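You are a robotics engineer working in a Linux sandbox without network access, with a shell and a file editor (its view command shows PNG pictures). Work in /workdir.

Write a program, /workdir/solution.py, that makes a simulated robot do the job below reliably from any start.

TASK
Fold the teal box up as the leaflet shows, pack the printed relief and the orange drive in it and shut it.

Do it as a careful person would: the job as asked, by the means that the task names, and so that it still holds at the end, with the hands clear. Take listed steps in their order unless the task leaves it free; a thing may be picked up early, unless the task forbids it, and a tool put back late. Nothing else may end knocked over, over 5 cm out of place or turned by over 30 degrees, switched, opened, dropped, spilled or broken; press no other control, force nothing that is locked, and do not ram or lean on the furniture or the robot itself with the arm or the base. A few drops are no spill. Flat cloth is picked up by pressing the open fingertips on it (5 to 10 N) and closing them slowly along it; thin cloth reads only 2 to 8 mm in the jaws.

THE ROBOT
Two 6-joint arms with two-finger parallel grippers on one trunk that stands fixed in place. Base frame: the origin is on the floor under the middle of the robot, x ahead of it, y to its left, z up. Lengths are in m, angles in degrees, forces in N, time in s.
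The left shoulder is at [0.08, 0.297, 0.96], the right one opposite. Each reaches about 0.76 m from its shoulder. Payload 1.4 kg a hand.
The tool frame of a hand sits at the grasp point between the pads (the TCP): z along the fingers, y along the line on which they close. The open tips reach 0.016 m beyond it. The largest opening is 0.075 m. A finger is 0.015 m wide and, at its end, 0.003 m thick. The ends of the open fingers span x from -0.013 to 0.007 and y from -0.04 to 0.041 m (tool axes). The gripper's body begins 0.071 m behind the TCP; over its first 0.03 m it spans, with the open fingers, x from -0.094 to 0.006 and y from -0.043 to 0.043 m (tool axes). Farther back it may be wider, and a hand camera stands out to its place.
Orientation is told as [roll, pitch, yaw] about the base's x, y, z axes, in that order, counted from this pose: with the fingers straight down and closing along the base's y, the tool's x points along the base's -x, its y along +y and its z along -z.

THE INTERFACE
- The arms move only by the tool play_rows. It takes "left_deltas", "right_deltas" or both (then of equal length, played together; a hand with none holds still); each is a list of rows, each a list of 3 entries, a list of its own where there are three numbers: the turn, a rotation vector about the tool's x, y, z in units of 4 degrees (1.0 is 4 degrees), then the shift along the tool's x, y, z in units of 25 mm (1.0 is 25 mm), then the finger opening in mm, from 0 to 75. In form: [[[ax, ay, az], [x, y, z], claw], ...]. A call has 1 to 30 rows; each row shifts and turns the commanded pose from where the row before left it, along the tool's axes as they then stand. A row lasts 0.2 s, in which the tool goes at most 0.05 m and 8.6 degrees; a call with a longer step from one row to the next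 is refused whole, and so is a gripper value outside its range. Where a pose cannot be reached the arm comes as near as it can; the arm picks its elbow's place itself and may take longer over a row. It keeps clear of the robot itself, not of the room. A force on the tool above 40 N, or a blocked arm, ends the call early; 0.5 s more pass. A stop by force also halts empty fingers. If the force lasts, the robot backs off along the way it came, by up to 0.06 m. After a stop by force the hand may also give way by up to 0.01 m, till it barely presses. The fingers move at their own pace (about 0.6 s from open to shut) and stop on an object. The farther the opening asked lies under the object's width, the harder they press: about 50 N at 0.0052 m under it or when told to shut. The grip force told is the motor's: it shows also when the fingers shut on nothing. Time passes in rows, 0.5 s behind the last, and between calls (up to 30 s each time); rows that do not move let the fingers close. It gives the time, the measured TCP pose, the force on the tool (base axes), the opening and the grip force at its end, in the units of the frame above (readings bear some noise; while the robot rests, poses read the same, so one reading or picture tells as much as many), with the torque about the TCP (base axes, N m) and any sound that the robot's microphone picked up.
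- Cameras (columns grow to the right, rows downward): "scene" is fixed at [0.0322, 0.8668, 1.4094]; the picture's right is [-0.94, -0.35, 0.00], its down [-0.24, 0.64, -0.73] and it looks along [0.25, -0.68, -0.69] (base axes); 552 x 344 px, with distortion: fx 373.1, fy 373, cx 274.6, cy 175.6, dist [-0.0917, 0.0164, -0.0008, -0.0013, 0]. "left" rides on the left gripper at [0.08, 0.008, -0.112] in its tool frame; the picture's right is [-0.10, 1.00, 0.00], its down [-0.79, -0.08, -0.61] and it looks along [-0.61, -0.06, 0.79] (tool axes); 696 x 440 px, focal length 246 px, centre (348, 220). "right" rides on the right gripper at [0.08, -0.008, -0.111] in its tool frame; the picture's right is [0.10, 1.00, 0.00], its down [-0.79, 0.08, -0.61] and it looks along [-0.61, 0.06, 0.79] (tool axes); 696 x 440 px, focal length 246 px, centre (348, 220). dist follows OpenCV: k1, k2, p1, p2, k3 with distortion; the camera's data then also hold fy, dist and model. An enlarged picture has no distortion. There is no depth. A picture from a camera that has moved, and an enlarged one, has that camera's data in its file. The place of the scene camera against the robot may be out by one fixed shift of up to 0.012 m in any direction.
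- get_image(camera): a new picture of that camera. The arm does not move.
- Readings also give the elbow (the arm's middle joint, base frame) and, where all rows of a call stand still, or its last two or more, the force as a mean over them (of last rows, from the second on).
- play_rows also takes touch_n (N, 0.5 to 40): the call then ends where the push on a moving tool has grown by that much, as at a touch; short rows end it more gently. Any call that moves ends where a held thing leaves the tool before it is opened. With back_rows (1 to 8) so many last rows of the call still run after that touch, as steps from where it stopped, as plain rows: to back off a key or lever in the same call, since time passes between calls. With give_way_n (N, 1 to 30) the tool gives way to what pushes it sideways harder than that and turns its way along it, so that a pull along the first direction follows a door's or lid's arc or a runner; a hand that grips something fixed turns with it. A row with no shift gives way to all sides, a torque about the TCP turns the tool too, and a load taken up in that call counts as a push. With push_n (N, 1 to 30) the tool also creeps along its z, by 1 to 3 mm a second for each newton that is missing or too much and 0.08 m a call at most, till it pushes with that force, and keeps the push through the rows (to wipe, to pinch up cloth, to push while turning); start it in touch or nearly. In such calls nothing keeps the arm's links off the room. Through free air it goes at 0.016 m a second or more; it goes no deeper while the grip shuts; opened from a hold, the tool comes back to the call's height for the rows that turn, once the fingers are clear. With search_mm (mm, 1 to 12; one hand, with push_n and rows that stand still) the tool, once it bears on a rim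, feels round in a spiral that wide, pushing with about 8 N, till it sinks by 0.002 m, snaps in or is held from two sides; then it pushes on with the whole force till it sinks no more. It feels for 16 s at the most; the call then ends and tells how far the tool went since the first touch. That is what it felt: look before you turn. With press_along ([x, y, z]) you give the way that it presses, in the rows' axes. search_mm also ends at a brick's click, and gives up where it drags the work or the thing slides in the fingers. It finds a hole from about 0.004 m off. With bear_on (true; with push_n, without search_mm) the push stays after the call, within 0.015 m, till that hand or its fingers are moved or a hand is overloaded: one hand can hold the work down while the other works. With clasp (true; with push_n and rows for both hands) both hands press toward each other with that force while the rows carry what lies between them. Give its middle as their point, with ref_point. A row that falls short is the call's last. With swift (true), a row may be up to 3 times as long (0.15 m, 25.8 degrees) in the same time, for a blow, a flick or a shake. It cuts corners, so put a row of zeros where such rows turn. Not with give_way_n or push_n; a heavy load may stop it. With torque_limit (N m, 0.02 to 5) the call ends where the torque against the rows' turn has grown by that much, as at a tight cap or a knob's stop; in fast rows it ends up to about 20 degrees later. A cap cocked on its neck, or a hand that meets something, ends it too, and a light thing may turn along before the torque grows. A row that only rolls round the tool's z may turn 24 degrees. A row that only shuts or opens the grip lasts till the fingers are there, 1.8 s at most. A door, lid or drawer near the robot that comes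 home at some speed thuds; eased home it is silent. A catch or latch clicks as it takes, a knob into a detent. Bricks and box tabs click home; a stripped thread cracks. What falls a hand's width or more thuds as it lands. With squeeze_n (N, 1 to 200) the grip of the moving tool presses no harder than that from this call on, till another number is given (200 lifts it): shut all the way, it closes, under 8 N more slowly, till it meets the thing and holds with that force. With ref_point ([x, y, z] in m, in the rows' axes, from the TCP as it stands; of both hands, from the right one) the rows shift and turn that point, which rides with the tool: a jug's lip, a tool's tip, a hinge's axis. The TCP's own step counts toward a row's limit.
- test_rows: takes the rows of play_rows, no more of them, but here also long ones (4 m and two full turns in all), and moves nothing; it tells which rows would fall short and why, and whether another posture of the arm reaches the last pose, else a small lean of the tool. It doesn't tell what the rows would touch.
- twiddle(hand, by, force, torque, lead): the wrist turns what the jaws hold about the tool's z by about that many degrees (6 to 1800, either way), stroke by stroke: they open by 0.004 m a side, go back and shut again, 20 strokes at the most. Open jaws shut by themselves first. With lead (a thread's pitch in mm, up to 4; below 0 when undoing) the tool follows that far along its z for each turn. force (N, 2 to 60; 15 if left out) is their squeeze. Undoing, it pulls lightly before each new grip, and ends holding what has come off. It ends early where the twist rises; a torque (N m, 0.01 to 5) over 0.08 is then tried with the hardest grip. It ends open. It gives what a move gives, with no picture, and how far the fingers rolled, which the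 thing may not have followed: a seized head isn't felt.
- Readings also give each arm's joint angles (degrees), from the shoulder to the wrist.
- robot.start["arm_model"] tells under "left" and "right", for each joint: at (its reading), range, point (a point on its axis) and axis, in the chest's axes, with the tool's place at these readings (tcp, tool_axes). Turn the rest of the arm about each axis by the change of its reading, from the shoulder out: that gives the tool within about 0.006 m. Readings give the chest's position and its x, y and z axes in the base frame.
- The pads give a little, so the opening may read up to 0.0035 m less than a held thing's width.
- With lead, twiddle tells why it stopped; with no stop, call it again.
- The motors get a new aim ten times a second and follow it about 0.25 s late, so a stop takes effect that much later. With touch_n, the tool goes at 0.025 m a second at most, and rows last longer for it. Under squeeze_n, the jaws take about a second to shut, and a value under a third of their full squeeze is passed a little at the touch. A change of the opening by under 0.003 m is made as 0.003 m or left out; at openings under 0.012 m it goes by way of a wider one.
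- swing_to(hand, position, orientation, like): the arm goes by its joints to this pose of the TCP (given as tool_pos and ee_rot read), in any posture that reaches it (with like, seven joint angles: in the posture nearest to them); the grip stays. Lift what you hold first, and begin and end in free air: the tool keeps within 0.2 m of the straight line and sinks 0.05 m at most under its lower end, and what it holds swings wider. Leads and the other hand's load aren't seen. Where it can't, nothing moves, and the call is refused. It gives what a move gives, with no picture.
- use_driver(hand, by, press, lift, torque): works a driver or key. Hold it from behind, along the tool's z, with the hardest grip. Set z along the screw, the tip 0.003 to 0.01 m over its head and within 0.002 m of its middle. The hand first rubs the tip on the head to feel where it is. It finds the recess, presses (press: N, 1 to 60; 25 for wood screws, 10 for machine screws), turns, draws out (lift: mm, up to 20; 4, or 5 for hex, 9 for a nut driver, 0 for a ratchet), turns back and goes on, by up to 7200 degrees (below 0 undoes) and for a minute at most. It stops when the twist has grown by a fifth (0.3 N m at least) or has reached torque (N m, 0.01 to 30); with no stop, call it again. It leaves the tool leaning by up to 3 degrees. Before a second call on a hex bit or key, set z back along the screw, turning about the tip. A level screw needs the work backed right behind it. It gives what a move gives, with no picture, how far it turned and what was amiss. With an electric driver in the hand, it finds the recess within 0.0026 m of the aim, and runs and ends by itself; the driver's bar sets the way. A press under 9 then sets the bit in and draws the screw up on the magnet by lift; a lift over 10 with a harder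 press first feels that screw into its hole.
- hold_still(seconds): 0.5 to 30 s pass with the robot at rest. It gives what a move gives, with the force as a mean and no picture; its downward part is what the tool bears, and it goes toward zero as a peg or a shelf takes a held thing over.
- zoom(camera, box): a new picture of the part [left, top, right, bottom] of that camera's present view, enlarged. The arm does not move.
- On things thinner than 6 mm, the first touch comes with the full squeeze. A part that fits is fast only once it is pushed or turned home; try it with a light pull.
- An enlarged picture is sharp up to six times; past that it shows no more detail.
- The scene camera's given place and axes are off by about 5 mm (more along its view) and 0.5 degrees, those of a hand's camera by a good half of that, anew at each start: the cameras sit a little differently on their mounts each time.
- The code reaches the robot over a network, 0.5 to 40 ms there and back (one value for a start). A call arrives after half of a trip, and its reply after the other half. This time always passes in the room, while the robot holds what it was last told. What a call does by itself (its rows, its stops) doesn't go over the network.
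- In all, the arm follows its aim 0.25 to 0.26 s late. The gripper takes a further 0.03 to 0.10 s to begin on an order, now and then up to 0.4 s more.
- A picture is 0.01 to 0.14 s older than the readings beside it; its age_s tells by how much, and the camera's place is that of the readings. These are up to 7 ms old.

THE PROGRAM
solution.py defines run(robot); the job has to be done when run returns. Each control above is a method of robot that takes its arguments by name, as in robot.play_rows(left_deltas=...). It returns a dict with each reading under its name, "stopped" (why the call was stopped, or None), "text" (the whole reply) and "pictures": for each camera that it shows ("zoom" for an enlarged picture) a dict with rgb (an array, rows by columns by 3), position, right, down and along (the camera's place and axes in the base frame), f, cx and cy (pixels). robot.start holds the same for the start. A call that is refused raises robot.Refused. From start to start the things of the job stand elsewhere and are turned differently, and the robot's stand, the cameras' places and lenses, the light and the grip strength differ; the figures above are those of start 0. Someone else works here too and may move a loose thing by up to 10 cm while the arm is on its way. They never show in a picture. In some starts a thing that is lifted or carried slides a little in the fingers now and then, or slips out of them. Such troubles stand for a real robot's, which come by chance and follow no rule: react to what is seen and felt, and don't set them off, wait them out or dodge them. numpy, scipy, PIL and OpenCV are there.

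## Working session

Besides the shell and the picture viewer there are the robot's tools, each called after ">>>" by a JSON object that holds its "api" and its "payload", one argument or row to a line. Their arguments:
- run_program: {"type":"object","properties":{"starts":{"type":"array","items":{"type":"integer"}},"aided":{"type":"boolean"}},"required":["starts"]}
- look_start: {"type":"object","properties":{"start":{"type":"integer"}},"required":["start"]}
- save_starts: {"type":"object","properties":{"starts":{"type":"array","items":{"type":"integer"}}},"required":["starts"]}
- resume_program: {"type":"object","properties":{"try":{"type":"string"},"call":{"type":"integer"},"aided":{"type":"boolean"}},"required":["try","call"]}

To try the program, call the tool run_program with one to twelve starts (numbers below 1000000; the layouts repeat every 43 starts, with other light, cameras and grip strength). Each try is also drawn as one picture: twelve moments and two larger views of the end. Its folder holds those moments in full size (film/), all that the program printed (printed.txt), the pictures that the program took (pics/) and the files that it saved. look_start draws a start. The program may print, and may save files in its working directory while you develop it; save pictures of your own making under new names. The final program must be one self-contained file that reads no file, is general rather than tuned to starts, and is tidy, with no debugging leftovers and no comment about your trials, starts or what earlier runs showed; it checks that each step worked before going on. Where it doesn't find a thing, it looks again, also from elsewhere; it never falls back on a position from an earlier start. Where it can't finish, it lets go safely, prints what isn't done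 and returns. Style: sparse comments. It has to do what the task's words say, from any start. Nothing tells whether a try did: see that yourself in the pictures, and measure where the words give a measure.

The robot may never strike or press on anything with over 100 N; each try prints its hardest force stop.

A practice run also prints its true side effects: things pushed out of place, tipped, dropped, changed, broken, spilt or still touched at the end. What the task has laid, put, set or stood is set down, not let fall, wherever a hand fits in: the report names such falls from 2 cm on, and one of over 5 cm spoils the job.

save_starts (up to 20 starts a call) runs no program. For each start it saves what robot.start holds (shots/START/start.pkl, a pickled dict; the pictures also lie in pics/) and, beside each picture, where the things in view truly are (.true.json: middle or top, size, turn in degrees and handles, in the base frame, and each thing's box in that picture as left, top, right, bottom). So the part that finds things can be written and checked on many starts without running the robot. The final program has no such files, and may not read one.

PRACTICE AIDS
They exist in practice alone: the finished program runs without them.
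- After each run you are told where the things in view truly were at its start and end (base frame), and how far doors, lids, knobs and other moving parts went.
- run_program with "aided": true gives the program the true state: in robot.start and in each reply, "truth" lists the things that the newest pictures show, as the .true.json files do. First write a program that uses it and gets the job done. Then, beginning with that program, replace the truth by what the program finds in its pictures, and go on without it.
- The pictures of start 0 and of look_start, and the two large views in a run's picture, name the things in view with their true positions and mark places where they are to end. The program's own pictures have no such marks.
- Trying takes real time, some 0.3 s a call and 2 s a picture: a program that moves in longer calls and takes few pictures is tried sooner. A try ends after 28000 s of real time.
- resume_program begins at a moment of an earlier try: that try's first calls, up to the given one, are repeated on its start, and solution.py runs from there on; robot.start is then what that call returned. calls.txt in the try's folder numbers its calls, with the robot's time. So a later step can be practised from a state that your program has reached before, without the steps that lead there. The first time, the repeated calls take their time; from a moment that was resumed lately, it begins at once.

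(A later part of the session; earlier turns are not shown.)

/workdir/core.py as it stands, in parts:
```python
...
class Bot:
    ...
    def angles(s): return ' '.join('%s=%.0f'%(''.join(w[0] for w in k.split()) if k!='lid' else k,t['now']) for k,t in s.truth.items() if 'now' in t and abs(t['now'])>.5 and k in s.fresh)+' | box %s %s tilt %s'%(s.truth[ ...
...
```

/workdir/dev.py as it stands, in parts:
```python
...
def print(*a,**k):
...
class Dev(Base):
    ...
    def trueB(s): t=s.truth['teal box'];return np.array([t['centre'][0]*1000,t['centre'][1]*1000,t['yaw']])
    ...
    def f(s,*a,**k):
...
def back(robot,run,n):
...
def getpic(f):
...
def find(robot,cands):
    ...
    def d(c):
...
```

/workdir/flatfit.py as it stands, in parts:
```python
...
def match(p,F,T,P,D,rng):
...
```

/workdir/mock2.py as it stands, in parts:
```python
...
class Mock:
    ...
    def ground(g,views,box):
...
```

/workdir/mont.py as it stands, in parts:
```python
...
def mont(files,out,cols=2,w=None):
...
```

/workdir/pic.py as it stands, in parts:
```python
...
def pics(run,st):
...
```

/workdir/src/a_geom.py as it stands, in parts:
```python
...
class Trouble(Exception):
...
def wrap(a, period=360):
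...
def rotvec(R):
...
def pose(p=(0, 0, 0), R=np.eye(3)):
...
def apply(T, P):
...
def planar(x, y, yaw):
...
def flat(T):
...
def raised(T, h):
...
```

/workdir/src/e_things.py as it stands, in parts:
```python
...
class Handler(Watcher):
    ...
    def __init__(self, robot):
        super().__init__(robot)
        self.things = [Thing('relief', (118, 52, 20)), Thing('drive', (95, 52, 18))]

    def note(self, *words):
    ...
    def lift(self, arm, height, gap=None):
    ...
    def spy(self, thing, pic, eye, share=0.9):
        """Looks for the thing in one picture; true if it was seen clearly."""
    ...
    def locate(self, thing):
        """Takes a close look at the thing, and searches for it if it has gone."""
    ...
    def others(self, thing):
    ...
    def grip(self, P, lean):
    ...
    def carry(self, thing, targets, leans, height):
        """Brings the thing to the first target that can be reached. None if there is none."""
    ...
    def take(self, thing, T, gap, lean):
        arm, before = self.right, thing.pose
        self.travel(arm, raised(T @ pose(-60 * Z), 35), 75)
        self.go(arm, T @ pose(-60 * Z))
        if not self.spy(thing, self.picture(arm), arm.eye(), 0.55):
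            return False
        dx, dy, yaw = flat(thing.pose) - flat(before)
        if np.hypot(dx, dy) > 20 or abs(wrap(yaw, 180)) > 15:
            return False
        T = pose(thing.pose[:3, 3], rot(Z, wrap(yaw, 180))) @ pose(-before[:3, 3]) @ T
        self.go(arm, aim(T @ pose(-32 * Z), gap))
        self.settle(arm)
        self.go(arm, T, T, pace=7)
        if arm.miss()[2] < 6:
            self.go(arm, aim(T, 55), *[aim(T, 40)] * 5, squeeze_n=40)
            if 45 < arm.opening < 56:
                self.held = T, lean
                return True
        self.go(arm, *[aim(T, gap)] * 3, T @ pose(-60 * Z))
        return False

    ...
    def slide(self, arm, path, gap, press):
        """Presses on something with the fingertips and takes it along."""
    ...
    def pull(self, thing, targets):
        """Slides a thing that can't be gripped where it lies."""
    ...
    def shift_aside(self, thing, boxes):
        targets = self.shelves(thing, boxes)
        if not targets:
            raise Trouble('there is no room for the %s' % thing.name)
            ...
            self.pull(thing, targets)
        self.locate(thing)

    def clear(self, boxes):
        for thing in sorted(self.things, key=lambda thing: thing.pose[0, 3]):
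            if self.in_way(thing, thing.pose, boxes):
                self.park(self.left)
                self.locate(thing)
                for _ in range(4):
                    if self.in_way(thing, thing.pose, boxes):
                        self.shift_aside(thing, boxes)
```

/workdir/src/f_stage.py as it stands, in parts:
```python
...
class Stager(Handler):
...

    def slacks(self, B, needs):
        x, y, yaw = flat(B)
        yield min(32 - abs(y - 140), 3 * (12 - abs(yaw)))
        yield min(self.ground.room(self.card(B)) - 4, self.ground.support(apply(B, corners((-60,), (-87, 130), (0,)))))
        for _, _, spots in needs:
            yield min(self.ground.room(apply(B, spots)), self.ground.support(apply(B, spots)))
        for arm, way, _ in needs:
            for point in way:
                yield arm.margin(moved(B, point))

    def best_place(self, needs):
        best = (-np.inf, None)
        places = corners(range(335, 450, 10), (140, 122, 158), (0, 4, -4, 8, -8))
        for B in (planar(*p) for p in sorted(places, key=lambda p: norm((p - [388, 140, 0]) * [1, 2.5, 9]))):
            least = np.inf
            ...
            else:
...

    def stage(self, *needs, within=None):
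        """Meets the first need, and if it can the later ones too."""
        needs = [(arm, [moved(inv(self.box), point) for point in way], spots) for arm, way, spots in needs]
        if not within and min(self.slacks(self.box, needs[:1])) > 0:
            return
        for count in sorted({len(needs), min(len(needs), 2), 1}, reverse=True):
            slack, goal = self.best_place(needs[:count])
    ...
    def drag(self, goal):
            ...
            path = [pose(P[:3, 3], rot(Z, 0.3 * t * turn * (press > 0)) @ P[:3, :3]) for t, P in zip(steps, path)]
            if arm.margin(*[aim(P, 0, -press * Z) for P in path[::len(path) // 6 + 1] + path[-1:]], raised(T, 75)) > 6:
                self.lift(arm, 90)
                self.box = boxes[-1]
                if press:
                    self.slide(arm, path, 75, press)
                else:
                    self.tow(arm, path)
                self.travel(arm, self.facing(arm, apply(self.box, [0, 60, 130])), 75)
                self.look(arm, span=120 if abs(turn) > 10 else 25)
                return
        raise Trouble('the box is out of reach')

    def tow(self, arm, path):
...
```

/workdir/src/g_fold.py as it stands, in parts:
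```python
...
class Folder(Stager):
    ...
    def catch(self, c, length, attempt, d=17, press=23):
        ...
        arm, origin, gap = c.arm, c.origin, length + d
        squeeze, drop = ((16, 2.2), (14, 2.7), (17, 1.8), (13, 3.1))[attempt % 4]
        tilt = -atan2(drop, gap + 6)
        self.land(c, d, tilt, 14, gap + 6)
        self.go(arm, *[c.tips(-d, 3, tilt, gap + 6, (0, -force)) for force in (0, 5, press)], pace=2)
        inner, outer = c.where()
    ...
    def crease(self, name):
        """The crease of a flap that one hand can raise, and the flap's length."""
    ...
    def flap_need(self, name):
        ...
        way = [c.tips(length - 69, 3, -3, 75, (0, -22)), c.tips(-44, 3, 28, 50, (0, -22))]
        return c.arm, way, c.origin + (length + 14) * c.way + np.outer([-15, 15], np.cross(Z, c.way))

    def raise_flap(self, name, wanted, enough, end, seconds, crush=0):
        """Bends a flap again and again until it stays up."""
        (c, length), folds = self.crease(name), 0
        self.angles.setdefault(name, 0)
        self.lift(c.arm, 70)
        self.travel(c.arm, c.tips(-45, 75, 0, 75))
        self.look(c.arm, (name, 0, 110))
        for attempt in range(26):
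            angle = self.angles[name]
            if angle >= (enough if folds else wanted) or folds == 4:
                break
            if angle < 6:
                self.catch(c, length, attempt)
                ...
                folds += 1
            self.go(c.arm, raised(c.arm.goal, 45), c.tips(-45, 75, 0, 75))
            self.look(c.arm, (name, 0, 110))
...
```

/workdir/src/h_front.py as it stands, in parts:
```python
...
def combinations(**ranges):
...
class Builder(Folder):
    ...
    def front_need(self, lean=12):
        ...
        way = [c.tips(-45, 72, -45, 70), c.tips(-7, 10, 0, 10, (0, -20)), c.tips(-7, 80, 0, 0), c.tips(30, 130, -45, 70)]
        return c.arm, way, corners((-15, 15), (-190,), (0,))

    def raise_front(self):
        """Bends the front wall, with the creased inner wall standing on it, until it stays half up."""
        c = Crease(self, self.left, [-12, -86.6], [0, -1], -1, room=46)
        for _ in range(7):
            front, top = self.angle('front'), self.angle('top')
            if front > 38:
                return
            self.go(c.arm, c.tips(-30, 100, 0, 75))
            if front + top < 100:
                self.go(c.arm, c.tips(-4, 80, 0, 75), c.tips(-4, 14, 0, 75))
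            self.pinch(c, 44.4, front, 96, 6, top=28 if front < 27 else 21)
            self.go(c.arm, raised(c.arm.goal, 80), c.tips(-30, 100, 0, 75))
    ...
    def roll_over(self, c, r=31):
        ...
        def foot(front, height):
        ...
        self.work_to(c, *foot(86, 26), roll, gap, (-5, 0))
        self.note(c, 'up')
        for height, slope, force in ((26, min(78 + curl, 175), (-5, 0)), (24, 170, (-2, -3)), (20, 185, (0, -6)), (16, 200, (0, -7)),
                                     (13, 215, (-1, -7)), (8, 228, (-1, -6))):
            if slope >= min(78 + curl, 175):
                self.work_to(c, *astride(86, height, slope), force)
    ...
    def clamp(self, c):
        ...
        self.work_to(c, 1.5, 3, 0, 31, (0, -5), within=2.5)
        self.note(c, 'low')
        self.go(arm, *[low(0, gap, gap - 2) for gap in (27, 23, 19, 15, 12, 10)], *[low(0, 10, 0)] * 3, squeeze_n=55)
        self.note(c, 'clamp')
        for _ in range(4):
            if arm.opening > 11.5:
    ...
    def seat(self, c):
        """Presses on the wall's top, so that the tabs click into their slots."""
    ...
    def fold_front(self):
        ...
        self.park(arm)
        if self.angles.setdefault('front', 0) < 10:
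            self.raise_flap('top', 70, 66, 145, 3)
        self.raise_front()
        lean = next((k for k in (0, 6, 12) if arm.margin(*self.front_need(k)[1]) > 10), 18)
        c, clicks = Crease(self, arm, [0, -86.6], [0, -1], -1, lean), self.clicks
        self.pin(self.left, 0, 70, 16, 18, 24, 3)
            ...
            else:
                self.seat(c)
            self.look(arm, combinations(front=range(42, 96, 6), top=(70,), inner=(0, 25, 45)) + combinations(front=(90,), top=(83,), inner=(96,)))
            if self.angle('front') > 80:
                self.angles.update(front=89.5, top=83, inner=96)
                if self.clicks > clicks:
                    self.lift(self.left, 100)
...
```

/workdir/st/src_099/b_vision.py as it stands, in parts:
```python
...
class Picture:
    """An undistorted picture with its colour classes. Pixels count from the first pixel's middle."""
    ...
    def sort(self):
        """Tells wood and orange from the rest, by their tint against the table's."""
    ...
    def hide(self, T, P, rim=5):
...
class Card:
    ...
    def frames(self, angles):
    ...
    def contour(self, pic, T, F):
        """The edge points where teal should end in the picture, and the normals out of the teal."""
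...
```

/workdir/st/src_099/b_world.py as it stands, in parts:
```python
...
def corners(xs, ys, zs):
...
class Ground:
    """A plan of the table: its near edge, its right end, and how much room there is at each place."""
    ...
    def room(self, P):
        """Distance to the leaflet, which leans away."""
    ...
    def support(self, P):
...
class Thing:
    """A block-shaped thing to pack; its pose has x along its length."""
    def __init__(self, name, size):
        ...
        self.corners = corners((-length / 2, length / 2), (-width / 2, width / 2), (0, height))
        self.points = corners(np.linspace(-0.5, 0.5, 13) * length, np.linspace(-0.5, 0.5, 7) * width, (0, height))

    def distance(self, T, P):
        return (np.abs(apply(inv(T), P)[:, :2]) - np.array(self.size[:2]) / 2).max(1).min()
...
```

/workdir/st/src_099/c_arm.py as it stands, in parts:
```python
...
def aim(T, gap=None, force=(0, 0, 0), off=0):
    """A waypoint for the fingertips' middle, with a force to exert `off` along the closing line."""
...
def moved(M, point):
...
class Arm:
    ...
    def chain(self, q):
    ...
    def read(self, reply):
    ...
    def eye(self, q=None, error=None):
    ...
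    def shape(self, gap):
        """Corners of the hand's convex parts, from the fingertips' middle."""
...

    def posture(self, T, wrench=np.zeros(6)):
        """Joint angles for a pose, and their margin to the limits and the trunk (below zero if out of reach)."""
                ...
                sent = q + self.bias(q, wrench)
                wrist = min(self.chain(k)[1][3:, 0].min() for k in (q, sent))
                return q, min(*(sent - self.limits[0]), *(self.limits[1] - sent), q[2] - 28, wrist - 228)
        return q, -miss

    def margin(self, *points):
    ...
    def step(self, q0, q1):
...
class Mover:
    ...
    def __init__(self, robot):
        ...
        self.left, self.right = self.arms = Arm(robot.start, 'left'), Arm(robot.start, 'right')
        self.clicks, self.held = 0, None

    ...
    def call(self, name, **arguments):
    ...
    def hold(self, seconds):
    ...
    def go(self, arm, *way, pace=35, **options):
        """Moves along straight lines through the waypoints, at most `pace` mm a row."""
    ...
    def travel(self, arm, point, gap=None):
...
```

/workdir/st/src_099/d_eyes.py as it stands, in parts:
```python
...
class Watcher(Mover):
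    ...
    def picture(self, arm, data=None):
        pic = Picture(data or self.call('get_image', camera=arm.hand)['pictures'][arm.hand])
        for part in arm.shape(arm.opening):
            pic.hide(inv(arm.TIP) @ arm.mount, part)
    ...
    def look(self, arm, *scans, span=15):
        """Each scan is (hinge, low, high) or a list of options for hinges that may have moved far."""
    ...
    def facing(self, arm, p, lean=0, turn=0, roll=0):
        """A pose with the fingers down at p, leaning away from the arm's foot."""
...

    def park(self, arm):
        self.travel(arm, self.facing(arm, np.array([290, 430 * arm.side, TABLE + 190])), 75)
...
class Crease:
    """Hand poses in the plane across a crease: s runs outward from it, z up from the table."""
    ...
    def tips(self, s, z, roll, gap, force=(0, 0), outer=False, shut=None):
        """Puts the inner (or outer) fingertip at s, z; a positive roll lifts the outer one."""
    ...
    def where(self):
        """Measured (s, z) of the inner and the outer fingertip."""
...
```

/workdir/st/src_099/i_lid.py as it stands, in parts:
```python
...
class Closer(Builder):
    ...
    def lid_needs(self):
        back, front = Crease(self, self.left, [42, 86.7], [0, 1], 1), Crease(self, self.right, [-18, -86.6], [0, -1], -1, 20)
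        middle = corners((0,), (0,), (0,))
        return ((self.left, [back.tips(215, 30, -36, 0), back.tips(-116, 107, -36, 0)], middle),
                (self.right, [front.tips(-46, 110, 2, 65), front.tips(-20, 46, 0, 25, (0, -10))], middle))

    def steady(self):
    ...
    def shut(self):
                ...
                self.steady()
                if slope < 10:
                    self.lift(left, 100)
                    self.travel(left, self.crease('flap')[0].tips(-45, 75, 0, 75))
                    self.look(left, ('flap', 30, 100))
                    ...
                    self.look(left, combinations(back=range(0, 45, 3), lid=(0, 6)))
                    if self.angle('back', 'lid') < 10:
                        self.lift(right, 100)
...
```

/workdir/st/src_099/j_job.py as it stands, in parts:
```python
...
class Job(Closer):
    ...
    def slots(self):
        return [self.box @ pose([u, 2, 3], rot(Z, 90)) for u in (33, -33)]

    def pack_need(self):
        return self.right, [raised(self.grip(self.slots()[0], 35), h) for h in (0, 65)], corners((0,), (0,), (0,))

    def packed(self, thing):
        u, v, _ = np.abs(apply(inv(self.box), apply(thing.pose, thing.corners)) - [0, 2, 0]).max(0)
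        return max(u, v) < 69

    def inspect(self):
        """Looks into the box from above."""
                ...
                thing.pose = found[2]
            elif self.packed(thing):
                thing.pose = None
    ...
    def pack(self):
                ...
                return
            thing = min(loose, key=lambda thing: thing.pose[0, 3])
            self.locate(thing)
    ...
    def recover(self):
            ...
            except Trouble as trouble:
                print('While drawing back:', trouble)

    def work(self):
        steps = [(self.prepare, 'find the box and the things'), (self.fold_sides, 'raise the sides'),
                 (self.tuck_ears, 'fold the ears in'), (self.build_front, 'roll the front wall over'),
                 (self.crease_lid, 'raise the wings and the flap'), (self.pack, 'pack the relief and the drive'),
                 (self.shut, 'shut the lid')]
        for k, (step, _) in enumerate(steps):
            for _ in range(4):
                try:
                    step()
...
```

```bash
cd /workdir; ls runs/104_start24 | grep -v state; for s in 17 3 2; do echo "== $s"; sed -n '/>> shut/,$p' runs/104_start$s/printed.txt | head -42 | cut -c1-140; done
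```

```text
calls.txt
film
film.png
ground.pkl
pics
printed.txt
solution.py
== 17
663 >> shut t=1052
663 >> steady t=1052
666 look r 229 0.65 [382.8 166.1  -2.6] [-4.2  5.1  0.4] 
670 steady in [-7.7 46.9] out [-7.7 46.9] F [-0.8  0.3 10.7] gap 0.0 7 top=83 inn=96 fla=54
673 look l 192 0.66 [384.1 164.4  -2.6] [-2.9  3.4  0.4] fla=54/54
673 >> raise_lid t=1064
680 grip in [214.4  19.1] out [216.5  17.6] F [-0.7 -1.7  0.7] gap 2.6 11 top=87 inn=92
683 look l 257 0.83 [384.2 160.2  -2.8] [-1.8  3.2  1.2] bac=8/0 lid=1/-1 top=83/88 inn=96/91
684 >> steady t=1082
687 look r 240 0.63 [382.3 161.9  -3. ] [-3.7  4.9  1. ] top=83/88 inn=96/91
691 steady in [-7.5 46.5] out [-7.5 46.5] F [-1.7 -0.6 12.7] gap 0.0 30 bac=11 top=90 inn=89
694 look l 190 0.82 [383.7 161.   -3.1] [-2.3  4.   0.9] fla=55/54 top=83/90 inn=96/89
694 >> raise_lid t=1090
700 grip in [213.4  15.6] out [213.4  15.6] F [ 0.9  0.2 -0.9] gap 0.0 0 
703 look l 253 0.82 [382.4 159.1  -2.9] [-3.6  2.1  1.1] bac=8/11 lid=1/-2 top=83/91 inn=96/88
704 >> steady t=1108
707 look r 238 0.63 [382.  161.9  -3.1] [-4.   4.9  0.9] top=83/91 inn=96/88
711 steady in [-6.3 47.2] out [-6.3 47.2] F [ 0.4 -0.5  9.6] gap 0.0 42 lid=-2
714 look l 190 0.64 [384.4 160.6  -3. ] [-1.6  3.6  1. ] fla=55/54 top=83/91 inn=96/88
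714 >> raise_lid t=1117
719 grip in [214.8  15.3] out [214.8  15.3] F [ 0.3  0.3 -0.2] gap 0.0 0 
722 look l 248 0.81 [383.3 158.4  -2.8] [-2.7  1.4  1.2] bac=8/11 lid=3/-2 top=83/91 inn=96/88
722 >> swing_lid t=1131
724 upright in [-73.5 152.5] out [-73.  152.1] F [1.7 1.  0.8] gap 0.7 0 top=92 inn=87 lid=32
725 swung in [-117.8  106.3] out [-117.2  105.8] F [-1.4  1.1  0.8] gap 0.7 0 lid=61
726 >> tuck t=1143
728 look r 175 0.70 [381.3 149.3  -3. ] [-2.7  2.3  1. ] lid=59/60 top=83/92 inn=96/87
729 take in [-46.3 100.7] out [15.3 79.9] F [1.4 1.5 0.4] gap 65.0 1 bac=91 lid=68
733 stop in [ 7.5 -0.1] out [ 7.8 -0.2] F [-0.2  1.  14.7] gap 0.3 0 
735 look r 154 0.66 [380.3 148.7  -2.9] [-3.7  1.7  1.1] lid=65/67 top=83/92 inn=96/87
737 tuck in [-37.8  76.4] out [-12.9  51. ] F [ 0.  -1.9  1.1] gap 35.6 1 bac=89 lid=83 fla=100
738 pressed in [-34.2  53. ] out [-2.8 52.6] F [-0.3  1.8  9.9] gap 31.4 0 bac=87 lid=93 fla=86
743 look r 137 0.66 [378.2 145.2  -1.5] [-5.8  2.2  1.5] bac=92/87 lid=96/93 top=83/92 inn=96/87 fla=54/86
The box is folded, packed and shut.
== 3
544 >> shut t=909
544 >> steady t=909
547 look r 245 0.63 [411.1 153.9   4.8] [-1.9  7.9 -0.2] 
550 steady in [-8.2 47.9] out [-8.2 47.9] F [-0.4  0.2 10.4] gap 0.0 26 fla=52 inn=89 top=90
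553 look l 191 0.80 [412.3 151.8   4.8] [-0.7  5.8 -0.2] fla=53/52 inn=96/88 top=83/91
553 >> raise_lid t=921
558 grip in [212.9  16.3] out [215.   14.7] F [ 0.2  0.5 -0.2] gap 2.6 12 inn=88 top=92
561 look l 261 0.83 [411.  146.9   4.4] [-3.   2.9  0.4] bac=9/0 lid=1/-1 inn=96/87 top=83/92
562 >> steady t=936
565 look r 209 0.54 [412.  152.    4.5] [-2.   8.   0.5] inn=96/87 top=83/92
569 steady in [-7.2 46.3] out [-7.2 46.3] F [0.3 0.7 9.3] gap 0.0 42 bac=11
572 look l 186 0.81 [413.3 149.3   4.3] [-0.7  6.3  0.3] fla=53/52 inn=96/87 top=83/92
572 >> raise_lid t=946
578 grip in [213.9  15. ] out [213.9  15. ] F [ 0.   1.2 -0.2] gap 0.0 42 
581 look l 260 0.82 [411.6 146.6   4.4] [-2.4  3.6  0.4] bac=5/11 lid=4/-2 inn=96/87 top=83/92
582 >> steady t=962
585 look r 211 0.54 [412.6 151.6   4.4] [-1.4  8.6  0.4] lid=4/-2 inn=96/87 top=83/92
589 steady in [-7.7 45.8] out [-7.7 45.8] F [0.2 0.3 9.6] gap 0.0 30 lid=-2
592 look l 186 0.79 [413.2 148.3   4.3] [-0.8  5.3  0.3] fla=52/52 inn=96/86 top=83/93
592 >> raise_lid t=971
598 grip in [214.6  16.1] out [214.6  16.1] F [-0.9 -0.6 -0.5] gap 0.0 0 
601 look l 265 0.83 [410.6 146.1   4.5] [-3.4  3.1  0.5] bac=8/11 lid=3/-2 inn=96/86 top=83/93
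601 >> swing_lid t=987
603 upright in [-72.4 156.9] out [-72.4 156.9] F [-2.1  0.9  0.6] gap 0.0 0 lid=31 inn=85 top=94
604 swung in [-117.5  113.1] out [-117.5  113.1] F [0.5 0.2 0.7] gap 0.0 0 lid=59
605 >> tuck t=999
607 look r 166 0.65 [414.1 143.8   4.2] [1.1 5.8 0.2] lid=59/58 inn=96/85 top=83/94
608 take in [-49.3 107.4] out [12.  86.1] F [0.  1.1 1. ] gap 64.9 0 lid=65 bac=91
612 stop in [ 8.9 -1.1] out [ 8.9 -1.1] F [-0.4  0.5 13.5] gap 0.0 0 
614 look r 158 0.66 [413.7 143.4   4.1] [0.7 5.4 0.1] lid=65/65 inn=96/85 top=83/94
616 tuck in [-39.4  75.8] out [-14.5  50.6] F [ 0.6 -2.6  1. ] gap 35.4 1 fla=95 lid=84 be-=89 bac=86
617 pressed in [-33.5  49.3] out [-4.2 49.2] F [ 0.  -0.2  7.1] gap 29.3 0 fla=86 lid=93
622 look r 128 0.83 [413.5 145.5   4.5] [0.5 6.5 0.5] bac=88/87 lid=97/93 fla=52/86 inn=96/85 top=83/95
The box is folded, packed and shut.
== 2
537 >> shut t=898
537 >> steady t=898
540 look r 303 0.76 [384.  154.4  -1.3] [ 2.   3.4 -0.3] 
543 steady in [-6.4 49.3] out [-6.4 49.3] F [ 1.1 -0.3 11.7] gap 0.0 25 top=88 inn=92 fla=58
546 look l 184 0.61 [382.8 156.8  -1.2] [ 0.8  5.8 -0.2] fla=60/58 top=83/90 inn=96/89
546 >> raise_lid t=910
552 grip in [210.4  14.3] out [212.7  12.9] F [0.6 0.4 2.5] gap 2.7 14 top=91 inn=88
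555 look l 226 0.65 [382.6 154.4  -1.2] [ 0.6  3.4 -0.2] bac=14/0 lid=0/-1 top=83/91 inn=96/88
555 >> swing_lid t=926
557 upright in [-70.7 153.3] out [-70.7 153.3] F [0.6 0.9 0.7] gap 0.0 20 lid=33
558 swung in [-115.3  107. ] out [-115.3  107. ] F [-0.4  1.1  0.5] gap 0.0 19 lid=62
559 >> tuck t=938
561 look r 174 0.72 [385.7 151.6  -1.1] [ 3.7  1.6 -0.1] lid=61/62 top=83/92 inn=96/87
562 take in [-46.7 102.5] out [14.7 81.4] F [0.4 0.4 0.5] gap 64.9 0 bac=91 lid=66
566 stop in [8.3 0.2] out [8.3 0.2] F [ 0.2 -0.2 14.6] gap 0.0 18 
568 look r 170 0.76 [384.4 150.8  -1. ] [2.4 0.8 0. ] lid=66/66 top=83/92 inn=96/87
570 tuck in [-38.4  75.5] out [-13.6  50.2] F [ 1.3 -2.6  1.9] gap 35.4 1 lid=79 fla=101
571 pressed in [-30.1  48.2] out [-0.9 48.1] F [0.9 0.8 8.5] gap 29.2 0 lid=91 fla=89
576 look r 162 0.87 [383.8 149.9  -1. ] [ 1.8 -0.1  0. ] bac=89/87 lid=95/94 top=83/92 inn=96/87 be-=96/90 fla=59/86
The box is folded, packed and shut.
```

```bash
cd /workdir; python3 - <<E
from dev import *
class R: start={}
b=back(R,(104,2),30)
for name in ('side+','side-','wing+','wing-','flap','top'):
  out=[]
  for x in (340,360,380,400,420,440):
    b.box=planar(x,140,0);a,way,_=b.flap_need(name);r=[]
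    for T,g,W in way:
        q,m=a.posture(T,W);F,P,A=a.chain(q);J=np.cross(A,(F@a.TIP)[:3,3]-P);bias=(J@W[:3]+A@W[3:])*(1/a.STIFF+a.SAG);r.append('%.0f/%.0f'%(norm(np.radians(bias)@J),m))
    out.append(' '.join(r))
  print(name,' | '.join(out))
E
for s in 7 24 20; do echo == $s; grep -n ">> drag\|ground\|raise_flap\|STOP" runs/104_start$s/printed.txt | cut -c1-100 | head -12; done; sed -n '/>> raise_flap side+/,+24p' runs/104_start7/printed.txt | cut -c1-120 | head -26
```

```text
side+ 52/51 96/39 | 57/48 103/43 | 62/44 109/47 | 67/39 116/52 | 73/29 123/57 | 79/16 130/56
side- 47/-5 67/43 | 52/13 69/40 | 56/31 71/37 | 61/43 73/34 | 66/47 76/30 | 71/52 79/25
wing+ 47/41 103/29 | 51/40 110/33 | 56/40 116/38 | 61/39 122/43 | 67/38 128/43 | 73/36 135/42
wing- 56/1 65/39 | 61/19 66/38 | 65/33 68/38 | 70/37 70/35 | 74/42 72/31 | 79/45 75/27
flap 38/61 51/52 | 41/60 55/57 | 45/57 59/63 | 49/54 63/60 | 54/51 67/57 | 59/47 72/53
top 56/48 82/56 | 60/45 85/61 | 64/41 88/66 | 68/33 92/63 | 73/24 96/60 | 77/12 100/56
== 7
15:ground 290.0 -400.0 [740, 695, 695, 740]
17:27 >> drag [435. 122.  -8.] t=41
32:94 >> drag [435. 122.  -8.] t=130
34:106 >> drag [435. 122.  -8.] t=151
36:116 >> drag [435. 122.  -8.] t=169
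38:128 >> drag [435. 122.  -8.] t=186
40:138 >> drag [435. 122.  -8.] t=200
42:149 >> raise_flap side+ t=214
110:363 STOP stopped in row 4 (left hand): the force on the tool passed its limit at 40 N (the readi
114:369 >> drag [435. 122.  -8.] t=533
115:378 STOP stopped in row 12 (left hand): the arm was blocked (hand on something outside); the com
119:386 >> raise_flap side+ t=556
== 24
16:ground 300.0 -485.0 [755, 740, 740, 0]
18:27 >> drag [445. 140.  -8.] t=37
25:62 >> drag [445. 140.  -8.] t=86
27:73 >> raise_flap side+ t=99
57:171 STOP stopped in row 9 (left hand): the force on the tool passed its limit at 40 N (the readin
61:179 >> raise_flap side+ t=248
79:233 >> drag [445. 122.  -8.] t=357
81:248 >> raise_flap side- t=377
119:369 STOP stopped in row 4 (right hand): the held thing left the tool; the commanded pose is now 
127:386 >> raise_flap top t=628
129:393 STOP stopped in row 1 (left hand): the force on the tool passed its limit at 40 N (the readi
== 20
15:ground 305.0 -505.0 [0, 710, 685, 650]
17:27 >> drag [445. 140.  -8.] t=38
19:39 >> drag [445. 140.  -8.] t=57
21:50 >> raise_flap side+ t=70
54:157 >> drag [445. 122.  -8.] t=251
56:169 >> raise_flap side- t=268
88:273 >> raise_flap top t=465
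187:537 STOP stopped in row 2 (right hand): the held thing left the tool; the commanded pose is now 
195:556 STOP stopped in row 2 (right hand): the force on the tool passed its limit at 40 N (the read
149 >> raise_flap side+ t=214
152 look l 225 0.91 [432.7 122.5  -8.9] [-16.3  -0.5   0.1] s+=0/0
158 sq in [-16.7   3.4] out [44.  1.] F [ 5.2 -1.3 16.9] gap 60.8 16 
159 roll in [-18.    0.2] out [21.  16.1] F [ 3.  -1.7 10.1] gap 42.1 0 
162 look l 233 0.83 [417.1 127.9  -9.2] [-27.9   4.9  -0.2] s+=11/0
165 sq in [-11.6   8.1] out [49.5 10.4] F [-0.2 -0.4 21.7] gap 61.1 0 
166 roll in [-29.9   3.7] out [18.  28.3] F [ 1.4 -0.3 14.9] gap 53.8 0 
170 look l 211 0.87 [415.7 129.4  -9.1] [-28.3   5.4  -0.1] s+=0/0
175 sq in [-2.3  3.9] out [46.4  3.4] F [ 3.4  1.  16.5] gap 48.7 0 
176 roll in [-10.9   9.2] out [26.8 26.6] F [ 3.  -0.5 13.1] gap 41.5 0 
179 look l 176 0.77 [412.1 131.5  -9.2] [-26.9   6.5   0.8] s+=17/0
183 sq in [-14.8   7.2] out [47.4  8.9] F [-1.3  0.4 21.2] gap 62.2 4 
184 roll in [-30.7   3.4] out [17.1 28.6] F [-0.3  0.1 15.5] gap 54.1 0 
188 look l 180 0.85 [421.2 125.7  -9.5] [-17.8   0.7   0.5] s+=0/0
193 sq in [-18.3   2.7] out [43.8  0.5] F [ 5.8 -1.7 17.2] gap 62.2 13 
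194 roll in [-19.1   2.4] out [19.8 17.9] F [ 2.3 -1.  11.7] gap 41.9 0 
197 look l 209 0.87 [419.  127.4  -9.6] [-16.    1.4   0.4] s+=0/0
203 sq in [-17.9   1.7] out [40.6 -0.9] F [ 6.8 -1.6 17.1] gap 58.6 11 
204 roll in [-17.2   2.5] out [20. 18.] F [ 3.8 -1.6  9.2] gap 40.3 0 
207 look l 202 0.86 [414.6 127.5 -10. ] [-17.4   0.5  -0. ] s+=0/0
213 sq in [-20.2   2.5] out [42.8  0.4] F [ 5.5 -1.4 17.3] gap 63.0 14 
214 roll in [-20.1   1.6] out [18.2 16.4] F [ 4.3 -0.8  9.8] gap 41.0 0 
217 look l 174 0.79 [411.5 130.  -10.3] [-15.5   1.    0.7] s+=18/0
220 sq in [-26.6  -1. ] out [43.4 -1.3] F [ 0.6 -0.4 20.6] gap 70.0 14 s+=2
221 roll in [-30.5   4.4] out [19.3 30.9] F [ 0.7 -0.7 14.1] gap 56.4 0 
386 >> raise_flap side+ t=556
```

```bash
cd /workdir; cat > ovl.py <<'E'
"""ovl.py RUN START calls: picture with the fitted model drawn over it"""
from dev import *
from pic import pics
from mont import mont
class R: start={}
def draw(pic,T,angles,col,img):
    F=CARD.frames(angles);i,px,n=CARD.contour(pic,T,F)
    for p in px: cv2.circle(img,tuple(np.int32(p*16)),14,col,-1,cv2.LINE_AA,4)
if __name__=='__main__':
    run=(int(sys.argv[1]),int(sys.argv[2]));m=pics(*run);out=[]
    if os.path.exists('v/m.png'): os.remove('v/m.png')
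    for n in map(int,sys.argv[3:]):
        b=back(R,run,n);a=b.left if 'left' in m[n] else b.right;pic=Picture(getpic(m[n][:-4]));img=pic.rgb[:,:,::-1].copy()
        draw(pic,inv(b.box)@a.fix@a.eye(),b.angles,(0,0,255),img);out.append('v/o%d.png'%n);cv2.imwrite(out[-1],img)
    mont(out,'v/m.png',min(len(out),2),696)
E
python3 ovl.py 104 7 152 162 170 179
```

```text
(no output)
```

View /workdir/v/m.png

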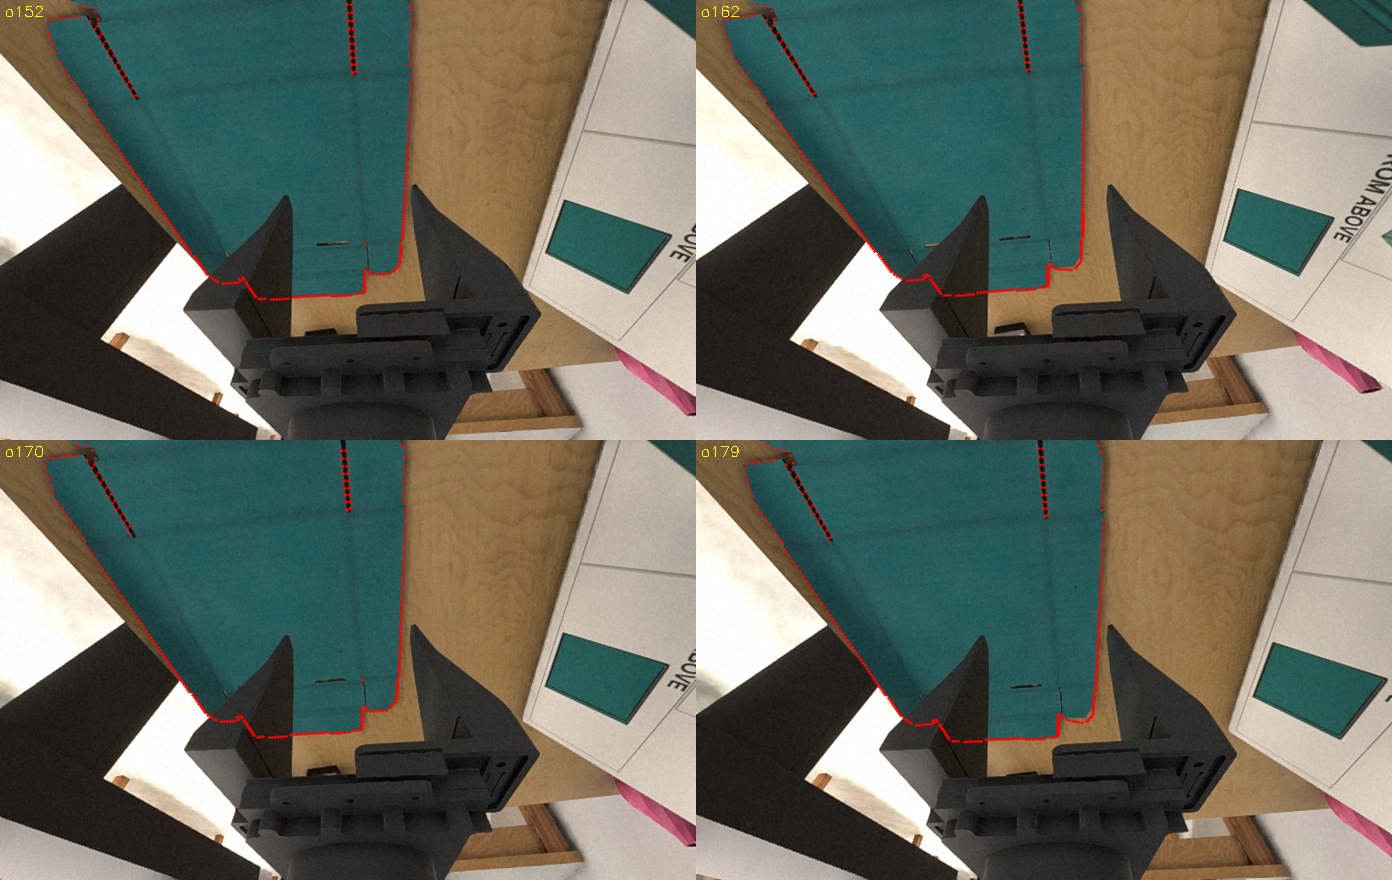

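```bash
cd /workdir; python3 - <<E
from dev import *
class R: start={}
for run,ns in (((104,7),(152,162,170,179,188,197,207,217)),):
  for n in ns:
    b=back(R,run,n);a=b.left
    T=planar(*b.trueB())@inv(b.box)@a.fix@a.eye()
    d=T@inv(a.eye())
    print(n,'q',a.q,'sent-q',a.sent-a.q,'way',a.way,'eye',a.eye()[:3,3],'dpos',T[:3,3]-a.eye()[:3,3],'drot',rotvec(d[:3,:3]),'true',b.trueB())
print(a.error)
E
```

```text
152 q [ 24.7  56.4  53.6  66.   88.6 -77.4] sent-q [-0.   0.3  0.3 -0.2  0.1 -0.3] way [ 1.   1.  -1.  -1.  -0.9 -1. ] eye [529.8 218.6 945.9] dpos [16.8  1.3 -0.6] drot [-0.3  0.1 -0.1] true [449. 123.  -9.]
162 q [ 24.8  56.3  53.5  66.3  88.9 -77.4] sent-q [ 0.  -0.5  1.  -0.9  0.1  0.4] way [ 1.  -1.   1.   1.  -0.5  1. ] eye [530.1 217.9 947.7] dpos [20.8 -0.9  8. ] drot [-1.  -1.8  0.2] true [445. 123.  -9.]
170 q [ 25.   54.8  57.9  65.   88.9 -77.3] sent-q [-0.1 -0.1  0.8 -0.6 -0.1  0.1] way [ 1.  -1.   1.   1.  -0.4  1. ] eye [521.4 219.7 941.7] dpos [21.6 -1.3  8.3] drot [-1.1 -1.8  0.1] true [444. 124.  -9.]
179 q [ 24.7  55.1  58.5  65.   89.  -77.5] sent-q [ 0.2 -0.8  1.2 -1.2 -0.1  0.3] way [ 1.  -1.   1.   0.6 -1.   1. ] eye [520.6 223.4 937.4] dpos [23.6 -5.1  6.7] drot [-0.8 -1.3 -0.8] true [439. 125. -10.]
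188 q [ 24.8  52.1  62.4  62.4  88.7 -77.5] sent-q [ 0.  -0.1  1.1 -0.6  0.   0.1] way [ 1. -1.  1.  1. -1.  1.] eye [515.8 224.2 943.9] dpos [18.3 -0.7  0.9] drot [-0.2 -0.1 -0.5] true [439. 125. -10.]
197 q [ 24.9  52.7  59.9  62.9  88.8 -77.5] sent-q [ 0.1 -0.1  1.  -0.5 -0.   0.1] way [ 1.  -1.   1.   1.  -0.3  1. ] eye [521.2 220.6 948.9] dpos [16.5 -1.5  0.1] drot [-0.2 -0.  -0.4] true [435. 126. -10.]
207 q [ 24.8  51.4  62.1  61.8  88.7 -77.9] sent-q [ 0.1  0.2  0.3 -0.1  0.1  0.3] way [ 1. -1.  1.  1. -1.  1.] eye [518.2 223.  948.9] dpos [18.   0.7 -0.5] drot [-0.3  0.2  0. ] true [432. 127. -10.]
217 q [ 25.   50.4  64.5  60.9  89.  -78.2] sent-q [ 0.3 -0.1  0.4 -0.4 -0.   0.5] way [ 1.  -1.   1.   1.  -0.4  1. ] eye [514.2 223.7 947.9] dpos [18.  -1.2 -1.6] drot [-0.3  0.4 -0.7] true [427. 129. -11.]
[ 0.  -0.2 -0.2  3.8  0.9  3.   0.5  0.5 -3.3 -0.3 -0.1 -0.2]
```

```bash
cd /workdir; cat > t_spy.py <<'E'
from dev import *
from pic import pics
import re
class R: start={}
for st in (17,3,2,18,24,20):
    m=pics(104,st);seen=0;last=None
    for l in open('runs/104_start%d/printed.txt'%st):
        g=re.match(r'(\d+) >> take relief',l)
        if g: last=int(g[1]);continue
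        g=re.match(r'(\d+) spy relief 0',l)
        if g and last and int(g[1])-last<5 and seen<3:
            n=int(g[1]);seen+=1;b=back(R,(104,st),n);b0=back(R,(104,st),last);a=b.right;pic=Picture(getpic(m[n][:-4]))
            for part in a.shape(a.opening): pic.hide(inv(a.TIP)@a.mount,part)
            P=b0.things[0].pose;out=[]
            for h in (10,14,17,20):
                t=Thing('relief',(118,52,h));f=t.find(pic,a.eye(),norm(Ground.GRID-P[:3,3],axis=2)<100)
                out.append(f and '%.2f %s'%(f[0],np.r_[apply(inv(P),f[2][:3,3])[:2],wrap(flat(f[2])[2]-flat(P)[2],180)]))
            print(st,n,*out,sep=' | ');last=None
E
python3 t_spy.py
```

```text
17 | 36 | 0.96 [ 0.7  1.9 -1. ] | 0.98 [0.7 1.9 0. ] | 0.98 [0.7 1.9 0. ] | 0.96 [0.7 1.9 0. ]
17 | 586 | 0.96 [  6.6 -25.1  -1. ] | 0.96 [  6.6 -25.1  -1. ] | 0.97 [  6.6 -25.1  -1. ] | 0.97 [  6.6 -25.1  -1. ]
17 | 601 | 0.95 [ 1.  3. -1.] | 0.97 [ 1.  3. -1.] | 0.98 [ 1.  3. -1.] | 0.97 [ 1.  3. -1.]
3 | 522 | 0.95 [3.8 4.5 1. ] | 0.96 [4.1 3.5 1. ] | 0.98 [4.1 3.5 0. ] | 0.97 [3.1 3.2 0. ]
2 | 516 | 0.94 [-0.2  2.   0. ] | 0.95 [-0.2  2.   0. ] | 0.92 [-1.1  0.9 -1. ] | 0.89 [-1.1  0.9 -1. ]
18 | 486 | 0.83 [-2.   0.1  0. ] | 0.84 [-2.   0.1  0. ] | 0.77 [-7.   0.2  0. ] | 0.77 [-7.  -0.8 -1. ]
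18 | 500 | 0.83 [0. 1. 2.] | 0.83 [0. 1. 1.] | 0.76 [-5.   0.1  1. ] | 0.90 [ 3.  -0.1  1. ]
18 | 522 | 0.82 [-2.   0.1  1. ] | 0.75 [-7.  -0.8  0. ] | 0.76 [-7.  -0.8  0. ] | 0.77 [-7.  -0.8  0. ]
24 | 365 | 0.97 [1.2 1.9 0. ] | 0.98 [1.3 2.9 0. ] | 0.98 [1.2 1.9 0. ] | 0.96 [1.2 1.9 0. ]
```

```bash
cd /workdir; cp -r src st/src_104; python3 - <<'E'
def sub(f,a,b):
    s=open('src/'+f).read();assert s.count(a)==1,(f,a,s.count(a));open('src/'+f,'w').write(s.replace(a,b))
sub('b_world.py',"np.linspace(-0.5, 0.5, 7) * width, (0, height))","np.linspace(-0.5, 0.5, 7) * width, (0, height + 5))")
sub('c_arm.py','''                wrist = min(self.chain(k)[1][3:, 0].min() for k in (q, sent))
                return q, min(*(sent - self.limits[0]), *(self.limits[1] - sent), q[2] - 28, wrist - 228)
''','''                wrist = min(self.chain(k)[1][3:, 0].min() for k in (q, sent))
                return q, min(*(sent - self.limits[0]), *(self.limits[1] - sent), q[2] - 28, wrist - 228, self.leeway(q))
''')
sub('c_arm.py','''    def posture(self''','''    def leeway(self, q):
        """How far the camera stays from the robot's shelf and the arm's foot."""
        x, y, z = self.eye(q)[:3, 3]
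        return min(np.hypot(max(x - 162, 0), max(z - 852, 0)) - 24, np.hypot(x - 70, y - self.pivots[0, 1]) - 98)

    def posture(self''')
sub('d_eyes.py','''        pic = Picture(data or self.call('get_image', camera=arm.hand)['pictures'][arm.hand])
''','''        if not data:
            self.hold(0.5)
            data = self.call('get_image', camera=arm.hand)['pictures'][arm.hand]
        pic = Picture(data)
''')
sub('d_eyes.py','''    def park(self, arm):''','''    def overlook(self, span):
        self.travel(self.left, self.facing(self.left, apply(self.box, [0, 60, 130])), 75)
        self.look(self.left, span=span)

    def park(self, arm):''')
sub('e_things.py',"(118, 52, 20)","(118, 52, 16)")
sub('e_things.py','''        if not self.spy(thing, self.picture(arm), arm.eye(), 0.55):
            return False
        dx, dy, yaw = flat(thing.pose) - flat(before)
        if np.hypot(dx, dy) > 20 or abs(wrap(yaw, 180)) > 15:
            return False
        T = pose(thing.pose[:3, 3], rot(Z, wrap(yaw, 180))) @ pose(-before[:3, 3]) @ T
''','''        if not thing.boxed():
            if not self.spy(thing, self.picture(arm), arm.eye(), 0.55):
                return False
            along, across, yaw = flat(inv(before) @ thing.pose)
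            if abs(along) > 25 or abs(across) > 15 or abs(wrap(yaw, 180)) > 15:
                return False
            T = before @ pose(across * Y, rot(Z, wrap(yaw, 180))) @ inv(before) @ T
''')
sub('b_world.py','''    def distance(self, T, P):''','''    def boxed(self):
        return self.pose[2, 3] > TABLE + 1

    def distance(self, T, P):''')
sub('f_stage.py','''            yield min(self.ground.room(apply(B, spots)), self.ground.support(apply(B, spots)))
''','''            yield self.ground.room(apply(B, spots))
''')
sub('f_stage.py',"range(335, 450, 10)","range(330, 450, 10)")
sub('f_stage.py',"[388, 140, 0]","[381, 140, 0]")
sub('f_stage.py','''            if arm.margin(*[aim(P, 0, -press * Z) for P in path[::len(path) // 6 + 1] + path[-1:]], raised(T, 75)) > 6:
                self.lift(arm, 90)
                self.box = boxes[-1]
                if press:
                    self.slide(arm, path, 75, press)
                else:
                    self.tow(arm, path)
                self.travel(arm, self.facing(arm, apply(self.box, [0, 60, 130])), 75)
                self.look(arm, span=120 if abs(turn) > 10 else 25)
                return
''','''            if press and self.ground.support(np.array(path)[:, :3, 3]) < 15:
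                continue
            if arm.margin(*[aim(P, 0, -press * Z) for P in path[::len(path) // 6 + 1] + path[-1:]], raised(T, 75)) > 6:
                self.lift(arm, 90)
                if press:
                    self.slide(arm, path, 75, press)
                else:
                    self.tow(arm, path)
                self.box = boxes[-1]
                self.overlook(120 if abs(turn) > 10 else 25)
                return
''')
sub('g_fold.py','''        squeeze, drop = ((16, 2.2), (14, 2.7), (17, 1.8), (13, 3.1))[attempt % 4]
''','''        squeeze, drop = ((16, 2.2), (14, 2.7), (17, 1.8), (13, 3.1))[attempt % 4]
        if self.ground.support(apply(self.box, [origin + length * c.way])) < -15:
            drop += 2
''')
sub('g_fold.py','''        self.travel(c.arm, c.tips(-45, 75, 0, 75))
        self.look(c.arm, (name, 0, 110))
        for attempt in range(26):
            angle = self.angles[name]
            if angle >= (enough if folds else wanted) or folds == 4:
                break
''','''        self.travel(c.arm, c.tips(-105, 75, 0, 75))
        self.look(c.arm, (name, 0, 110))
        for attempt in range(26):
            angle = self.angles[name]
            if angle >= (enough if folds else wanted) or folds == 4:
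                break
            if norm(self.box[:2, 3] - place) > 25 and not self.suits(self.flap_need(name)):
                raise Trouble('the box has slid away')
''')
sub('g_fold.py',"(c, length), folds = self.crease(name), 0","(c, length), folds, place = self.crease(name), 0, self.box[:2, 3]")
sub('g_fold.py',"self.go(c.arm, raised(c.arm.goal, 45), c.tips(-45, 75, 0, 75))","self.go(c.arm, raised(c.arm.goal, 50), c.tips(-105, 75, 0, 75))")
sub('f_stage.py','''    def stage(self, *needs, within=None):
        """Meets the first need, and if it can the later ones too."""
        needs = [(arm, [moved(inv(self.box), point) for point in way], spots) for arm, way, spots in needs]
        if not within and min(self.slacks(self.box, needs[:1])) > 0:
            return
''','''    def suits(self, need):
        return min(self.slacks(self.box, [need])) > 0

    def stage(self, *needs, within=None):
        """Meets the first need, and if it can the later ones too."""
        if not within and self.suits(needs[0]):
            return
''')
sub('f_stage.py','''    def slacks(self, B, needs):
        x, y, yaw = flat(B)
''','''    def need(self, arm, way, spots=((0, 0, 0),)):
        return arm, [moved(inv(self.box), point) for point in way], spots

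    def slacks(self, B, needs):
        x, y, yaw = flat(B)
''')
sub('g_fold.py',"return c.arm, way, c.origin + (length + 14) * c.way + np.outer([-15, 15], np.cross(Z, c.way))","return self.need(c.arm, way, c.origin + (length + 14) * c.way + np.outer([-15, 15], np.cross(Z, c.way)))")
sub('h_front.py',"return c.arm, way, corners((-15, 15), (-190,), (0,))","return self.need(c.arm, way, corners((-15, 15), (-190,), (0,)))")
sub('h_front.py',"if arm.margin(*self.front_need(k)[1]) > 10), 18)","if arm.margin(*[moved(self.box, p) for p in self.front_need(k)[1]]) > 10), 18)")
sub('i_lid.py','''        middle = corners((0,), (0,), (0,))
        return ((self.left, [back.tips(215, 30, -36, 0), back.tips(-116, 107, -36, 0)], middle),
                (self.right, [front.tips(-46, 110, 2, 65), front.tips(-20, 46, 0, 25, (0, -10))], middle))
''','''        return (self.need(self.left, [back.tips(215, 30, -36, 0), back.tips(-116, 107, -36, 0)]),
                self.need(self.right, [front.tips(-46, 110, 2, 65), front.tips(-20, 46, 0, 25, (0, -10))]))
''')
sub('j_job.py',"return self.right, [raised(self.grip(self.slots()[0], 35), h) for h in (0, 65)], corners((0,), (0,), (0,))","return self.need(self.right, [raised(self.grip(self.slots()[0], 35), h) for h in (0, 65)])")
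sub('h_front.py','''        for _ in range(7):
            front, top = self.angle('front'), self.angle('top')
            if front > 38:
                return
''','''        for stroke in range(8):
            front, top = self.angle('front'), self.angle('top')
            if front > min(45 + 3 * self.setbacks, 52):
                return
''')
sub('h_front.py',"top=28 if front < 27 else 21)","top=21 if front > 27 and stroke < 5 and not self.setbacks else 28)")
sub('h_front.py','''        self.note(c, 'up')
''','''        self.note(c, 'up')
        if c.where()[1, 1] > 34:
            raise Trouble('the front wall does not stand up')
''')
sub('h_front.py','''        self.note(c, 'low')
''','''        self.note(c, 'low')
        if arm.opening > 39:
            raise Trouble('the inner wall does not come down')
''')
sub('h_front.py','''        if self.angles.setdefault('front', 0) < 10:
''','''        if 'front' in self.angles:
            self.travel(self.left, Crease(self, self.left, [-12, -86.6], [0, -1], -1).tips(-30, 110, 0, 75))
            self.look(self.left, self.chains(0))
        if self.angles.setdefault('front', 0) < 10:
''')
sub('h_front.py',"self.look(arm, combinations(front=range(42, 96, 6), top=(70,), inner=(0, 25, 45)) + combinations(front=(90,), top=(83,), inner=(96,)))","self.look(arm, self.chains(36))")
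sub('h_front.py','''    def raise_front(self):''','''    def chains(self, least):
        """The shapes that the front wall may have taken, the locked one last."""
        return (combinations(front=range(least, 80, 6), top=(40, 55, 70, 85), inner=(5, 25, 45))
                + combinations(front=(90,), top=(83,), inner=(96,)))

    def raise_front(self):''')
sub('h_front.py',"c, clicks = Crease(self, arm, [0, -86.6], [0, -1], -1, lean), self.clicks","c, clicks, seated = Crease(self, arm, [0, -86.6], [0, -1], -1, lean), self.clicks, 0")
sub('h_front.py','''                self.seat(c)
''','''                self.seat(c)
                seated += 1
''')
sub('h_front.py',"if self.clicks > clicks:","if self.clicks > clicks or seated == 2:")
sub('c_arm.py',"self.clicks, self.held = 0, None","self.clicks, self.held, self.setbacks = 0, None, 0")
sub('i_lid.py',"if slope < 10:\n","if slope < 5:\n")
sub('i_lid.py',"if self.angle('back', 'lid') < 10:","if self.angle('back', 'lid') < 5:")
sub('i_lid.py',"self.crease('flap')[0].tips(-45, 75, 0, 75)","self.crease('flap')[0].tips(-45, 75, 0, 75)")
sub('j_job.py',"pose([u, 2, 3]","pose([u, 4, 3]")
sub('j_job.py','''- [0, 2, 0]).max(0)
        return max(u, v) < 69''','''- [0, 5, 0]).max(0)
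        return thing.boxed() and max(u, v) < 73''')
sub('j_job.py',"elif self.packed(thing):","elif thing.boxed():")
sub('j_job.py','''            self.locate(thing)
            free = [Q for Q in self.slots() if thing.distance(Q, self.others(thing)) > 3]
            if self.carry(thing, free, (30, 35, 25, 40), 58):
                self.lift(self.right, 120)
                self.park(self.right)
                self.inspect()
            else:
                self.shift_aside(thing, [self.box])
''','''            if not thing.boxed():
                self.locate(thing)
            free = [Q for Q in self.slots() if thing.distance(Q, self.others(thing)) > 3]
            if thing.boxed():
                free.sort(key=lambda Q: norm((Q - thing.pose)[:3, 3]))
                if not self.carry(thing, free[:1], (30, 25, 35), 12):
                    self.pull(thing, free)
            elif not self.carry(thing, free, (30, 35, 25, 40), 58):
                self.shift_aside(thing, [self.box])
                continue
            self.lift(self.right, 120)
            self.park(self.right)
            self.inspect()
''')
sub('j_job.py',"thing = min(loose, key=lambda thing: thing.pose[0, 3])","thing = min(loose, key=lambda thing: (not thing.boxed(), thing.pose[0, 3]))")
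sub('j_job.py','''                print('While drawing back:', trouble)
''','''                print('While drawing back:', trouble)

    def resume(self):
        """Finds the box again after a mishap."""
        if self.ground and 'back' not in self.angles:
            try:
                self.overlook(120)
            except Trouble as trouble:
                print('While looking for the box:', trouble)
''')
sub('j_job.py','''            for _ in range(4):
                try:
                    step()
''','''            for self.setbacks in range(8):
                try:
                    if self.setbacks:
                        self.resume()
                    step()
''')
E
grep -n "def recover" -A45 src/j_job.py | head -5; sh mall.sh 0 7 18 20 24 4
```

```text
92:    def recover(self):
93-        """Sets down what is held, and draws both hands back."""
94-        for arm in self.arms[::-1]:
95-            try:
96-                arm.goal = arm.tip(arm.meant)
0: drag 2 take 4 pull 0  time 656 pics 37 cpu 12 push_ear apart 17 126 r 426 76 755 tuck apart 21 354 r 342 77 853
7: drag 4 take 2 pull 0  time 643 pics 39 cpu 9 tuck apart 21 349 r 362 77 853
18: drag 1 take 2 pull 1  time 614 pics 36 cpu 11 tuck apart 21 326 r 362 77 853
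20: drag 1 take 2 pull 1  time 616 pics 36 cpu 11 tuck apart 21 326 r 362 77 853
24: drag 1 take 2 pull 0  time 595 pics 36 cpu 8 tuck apart 21 317 r 362 77 853
4: drag 1 take 3 pull 0  time 621 pics 36 cpu 9 tuck apart 21 334 r 362 77 853
```

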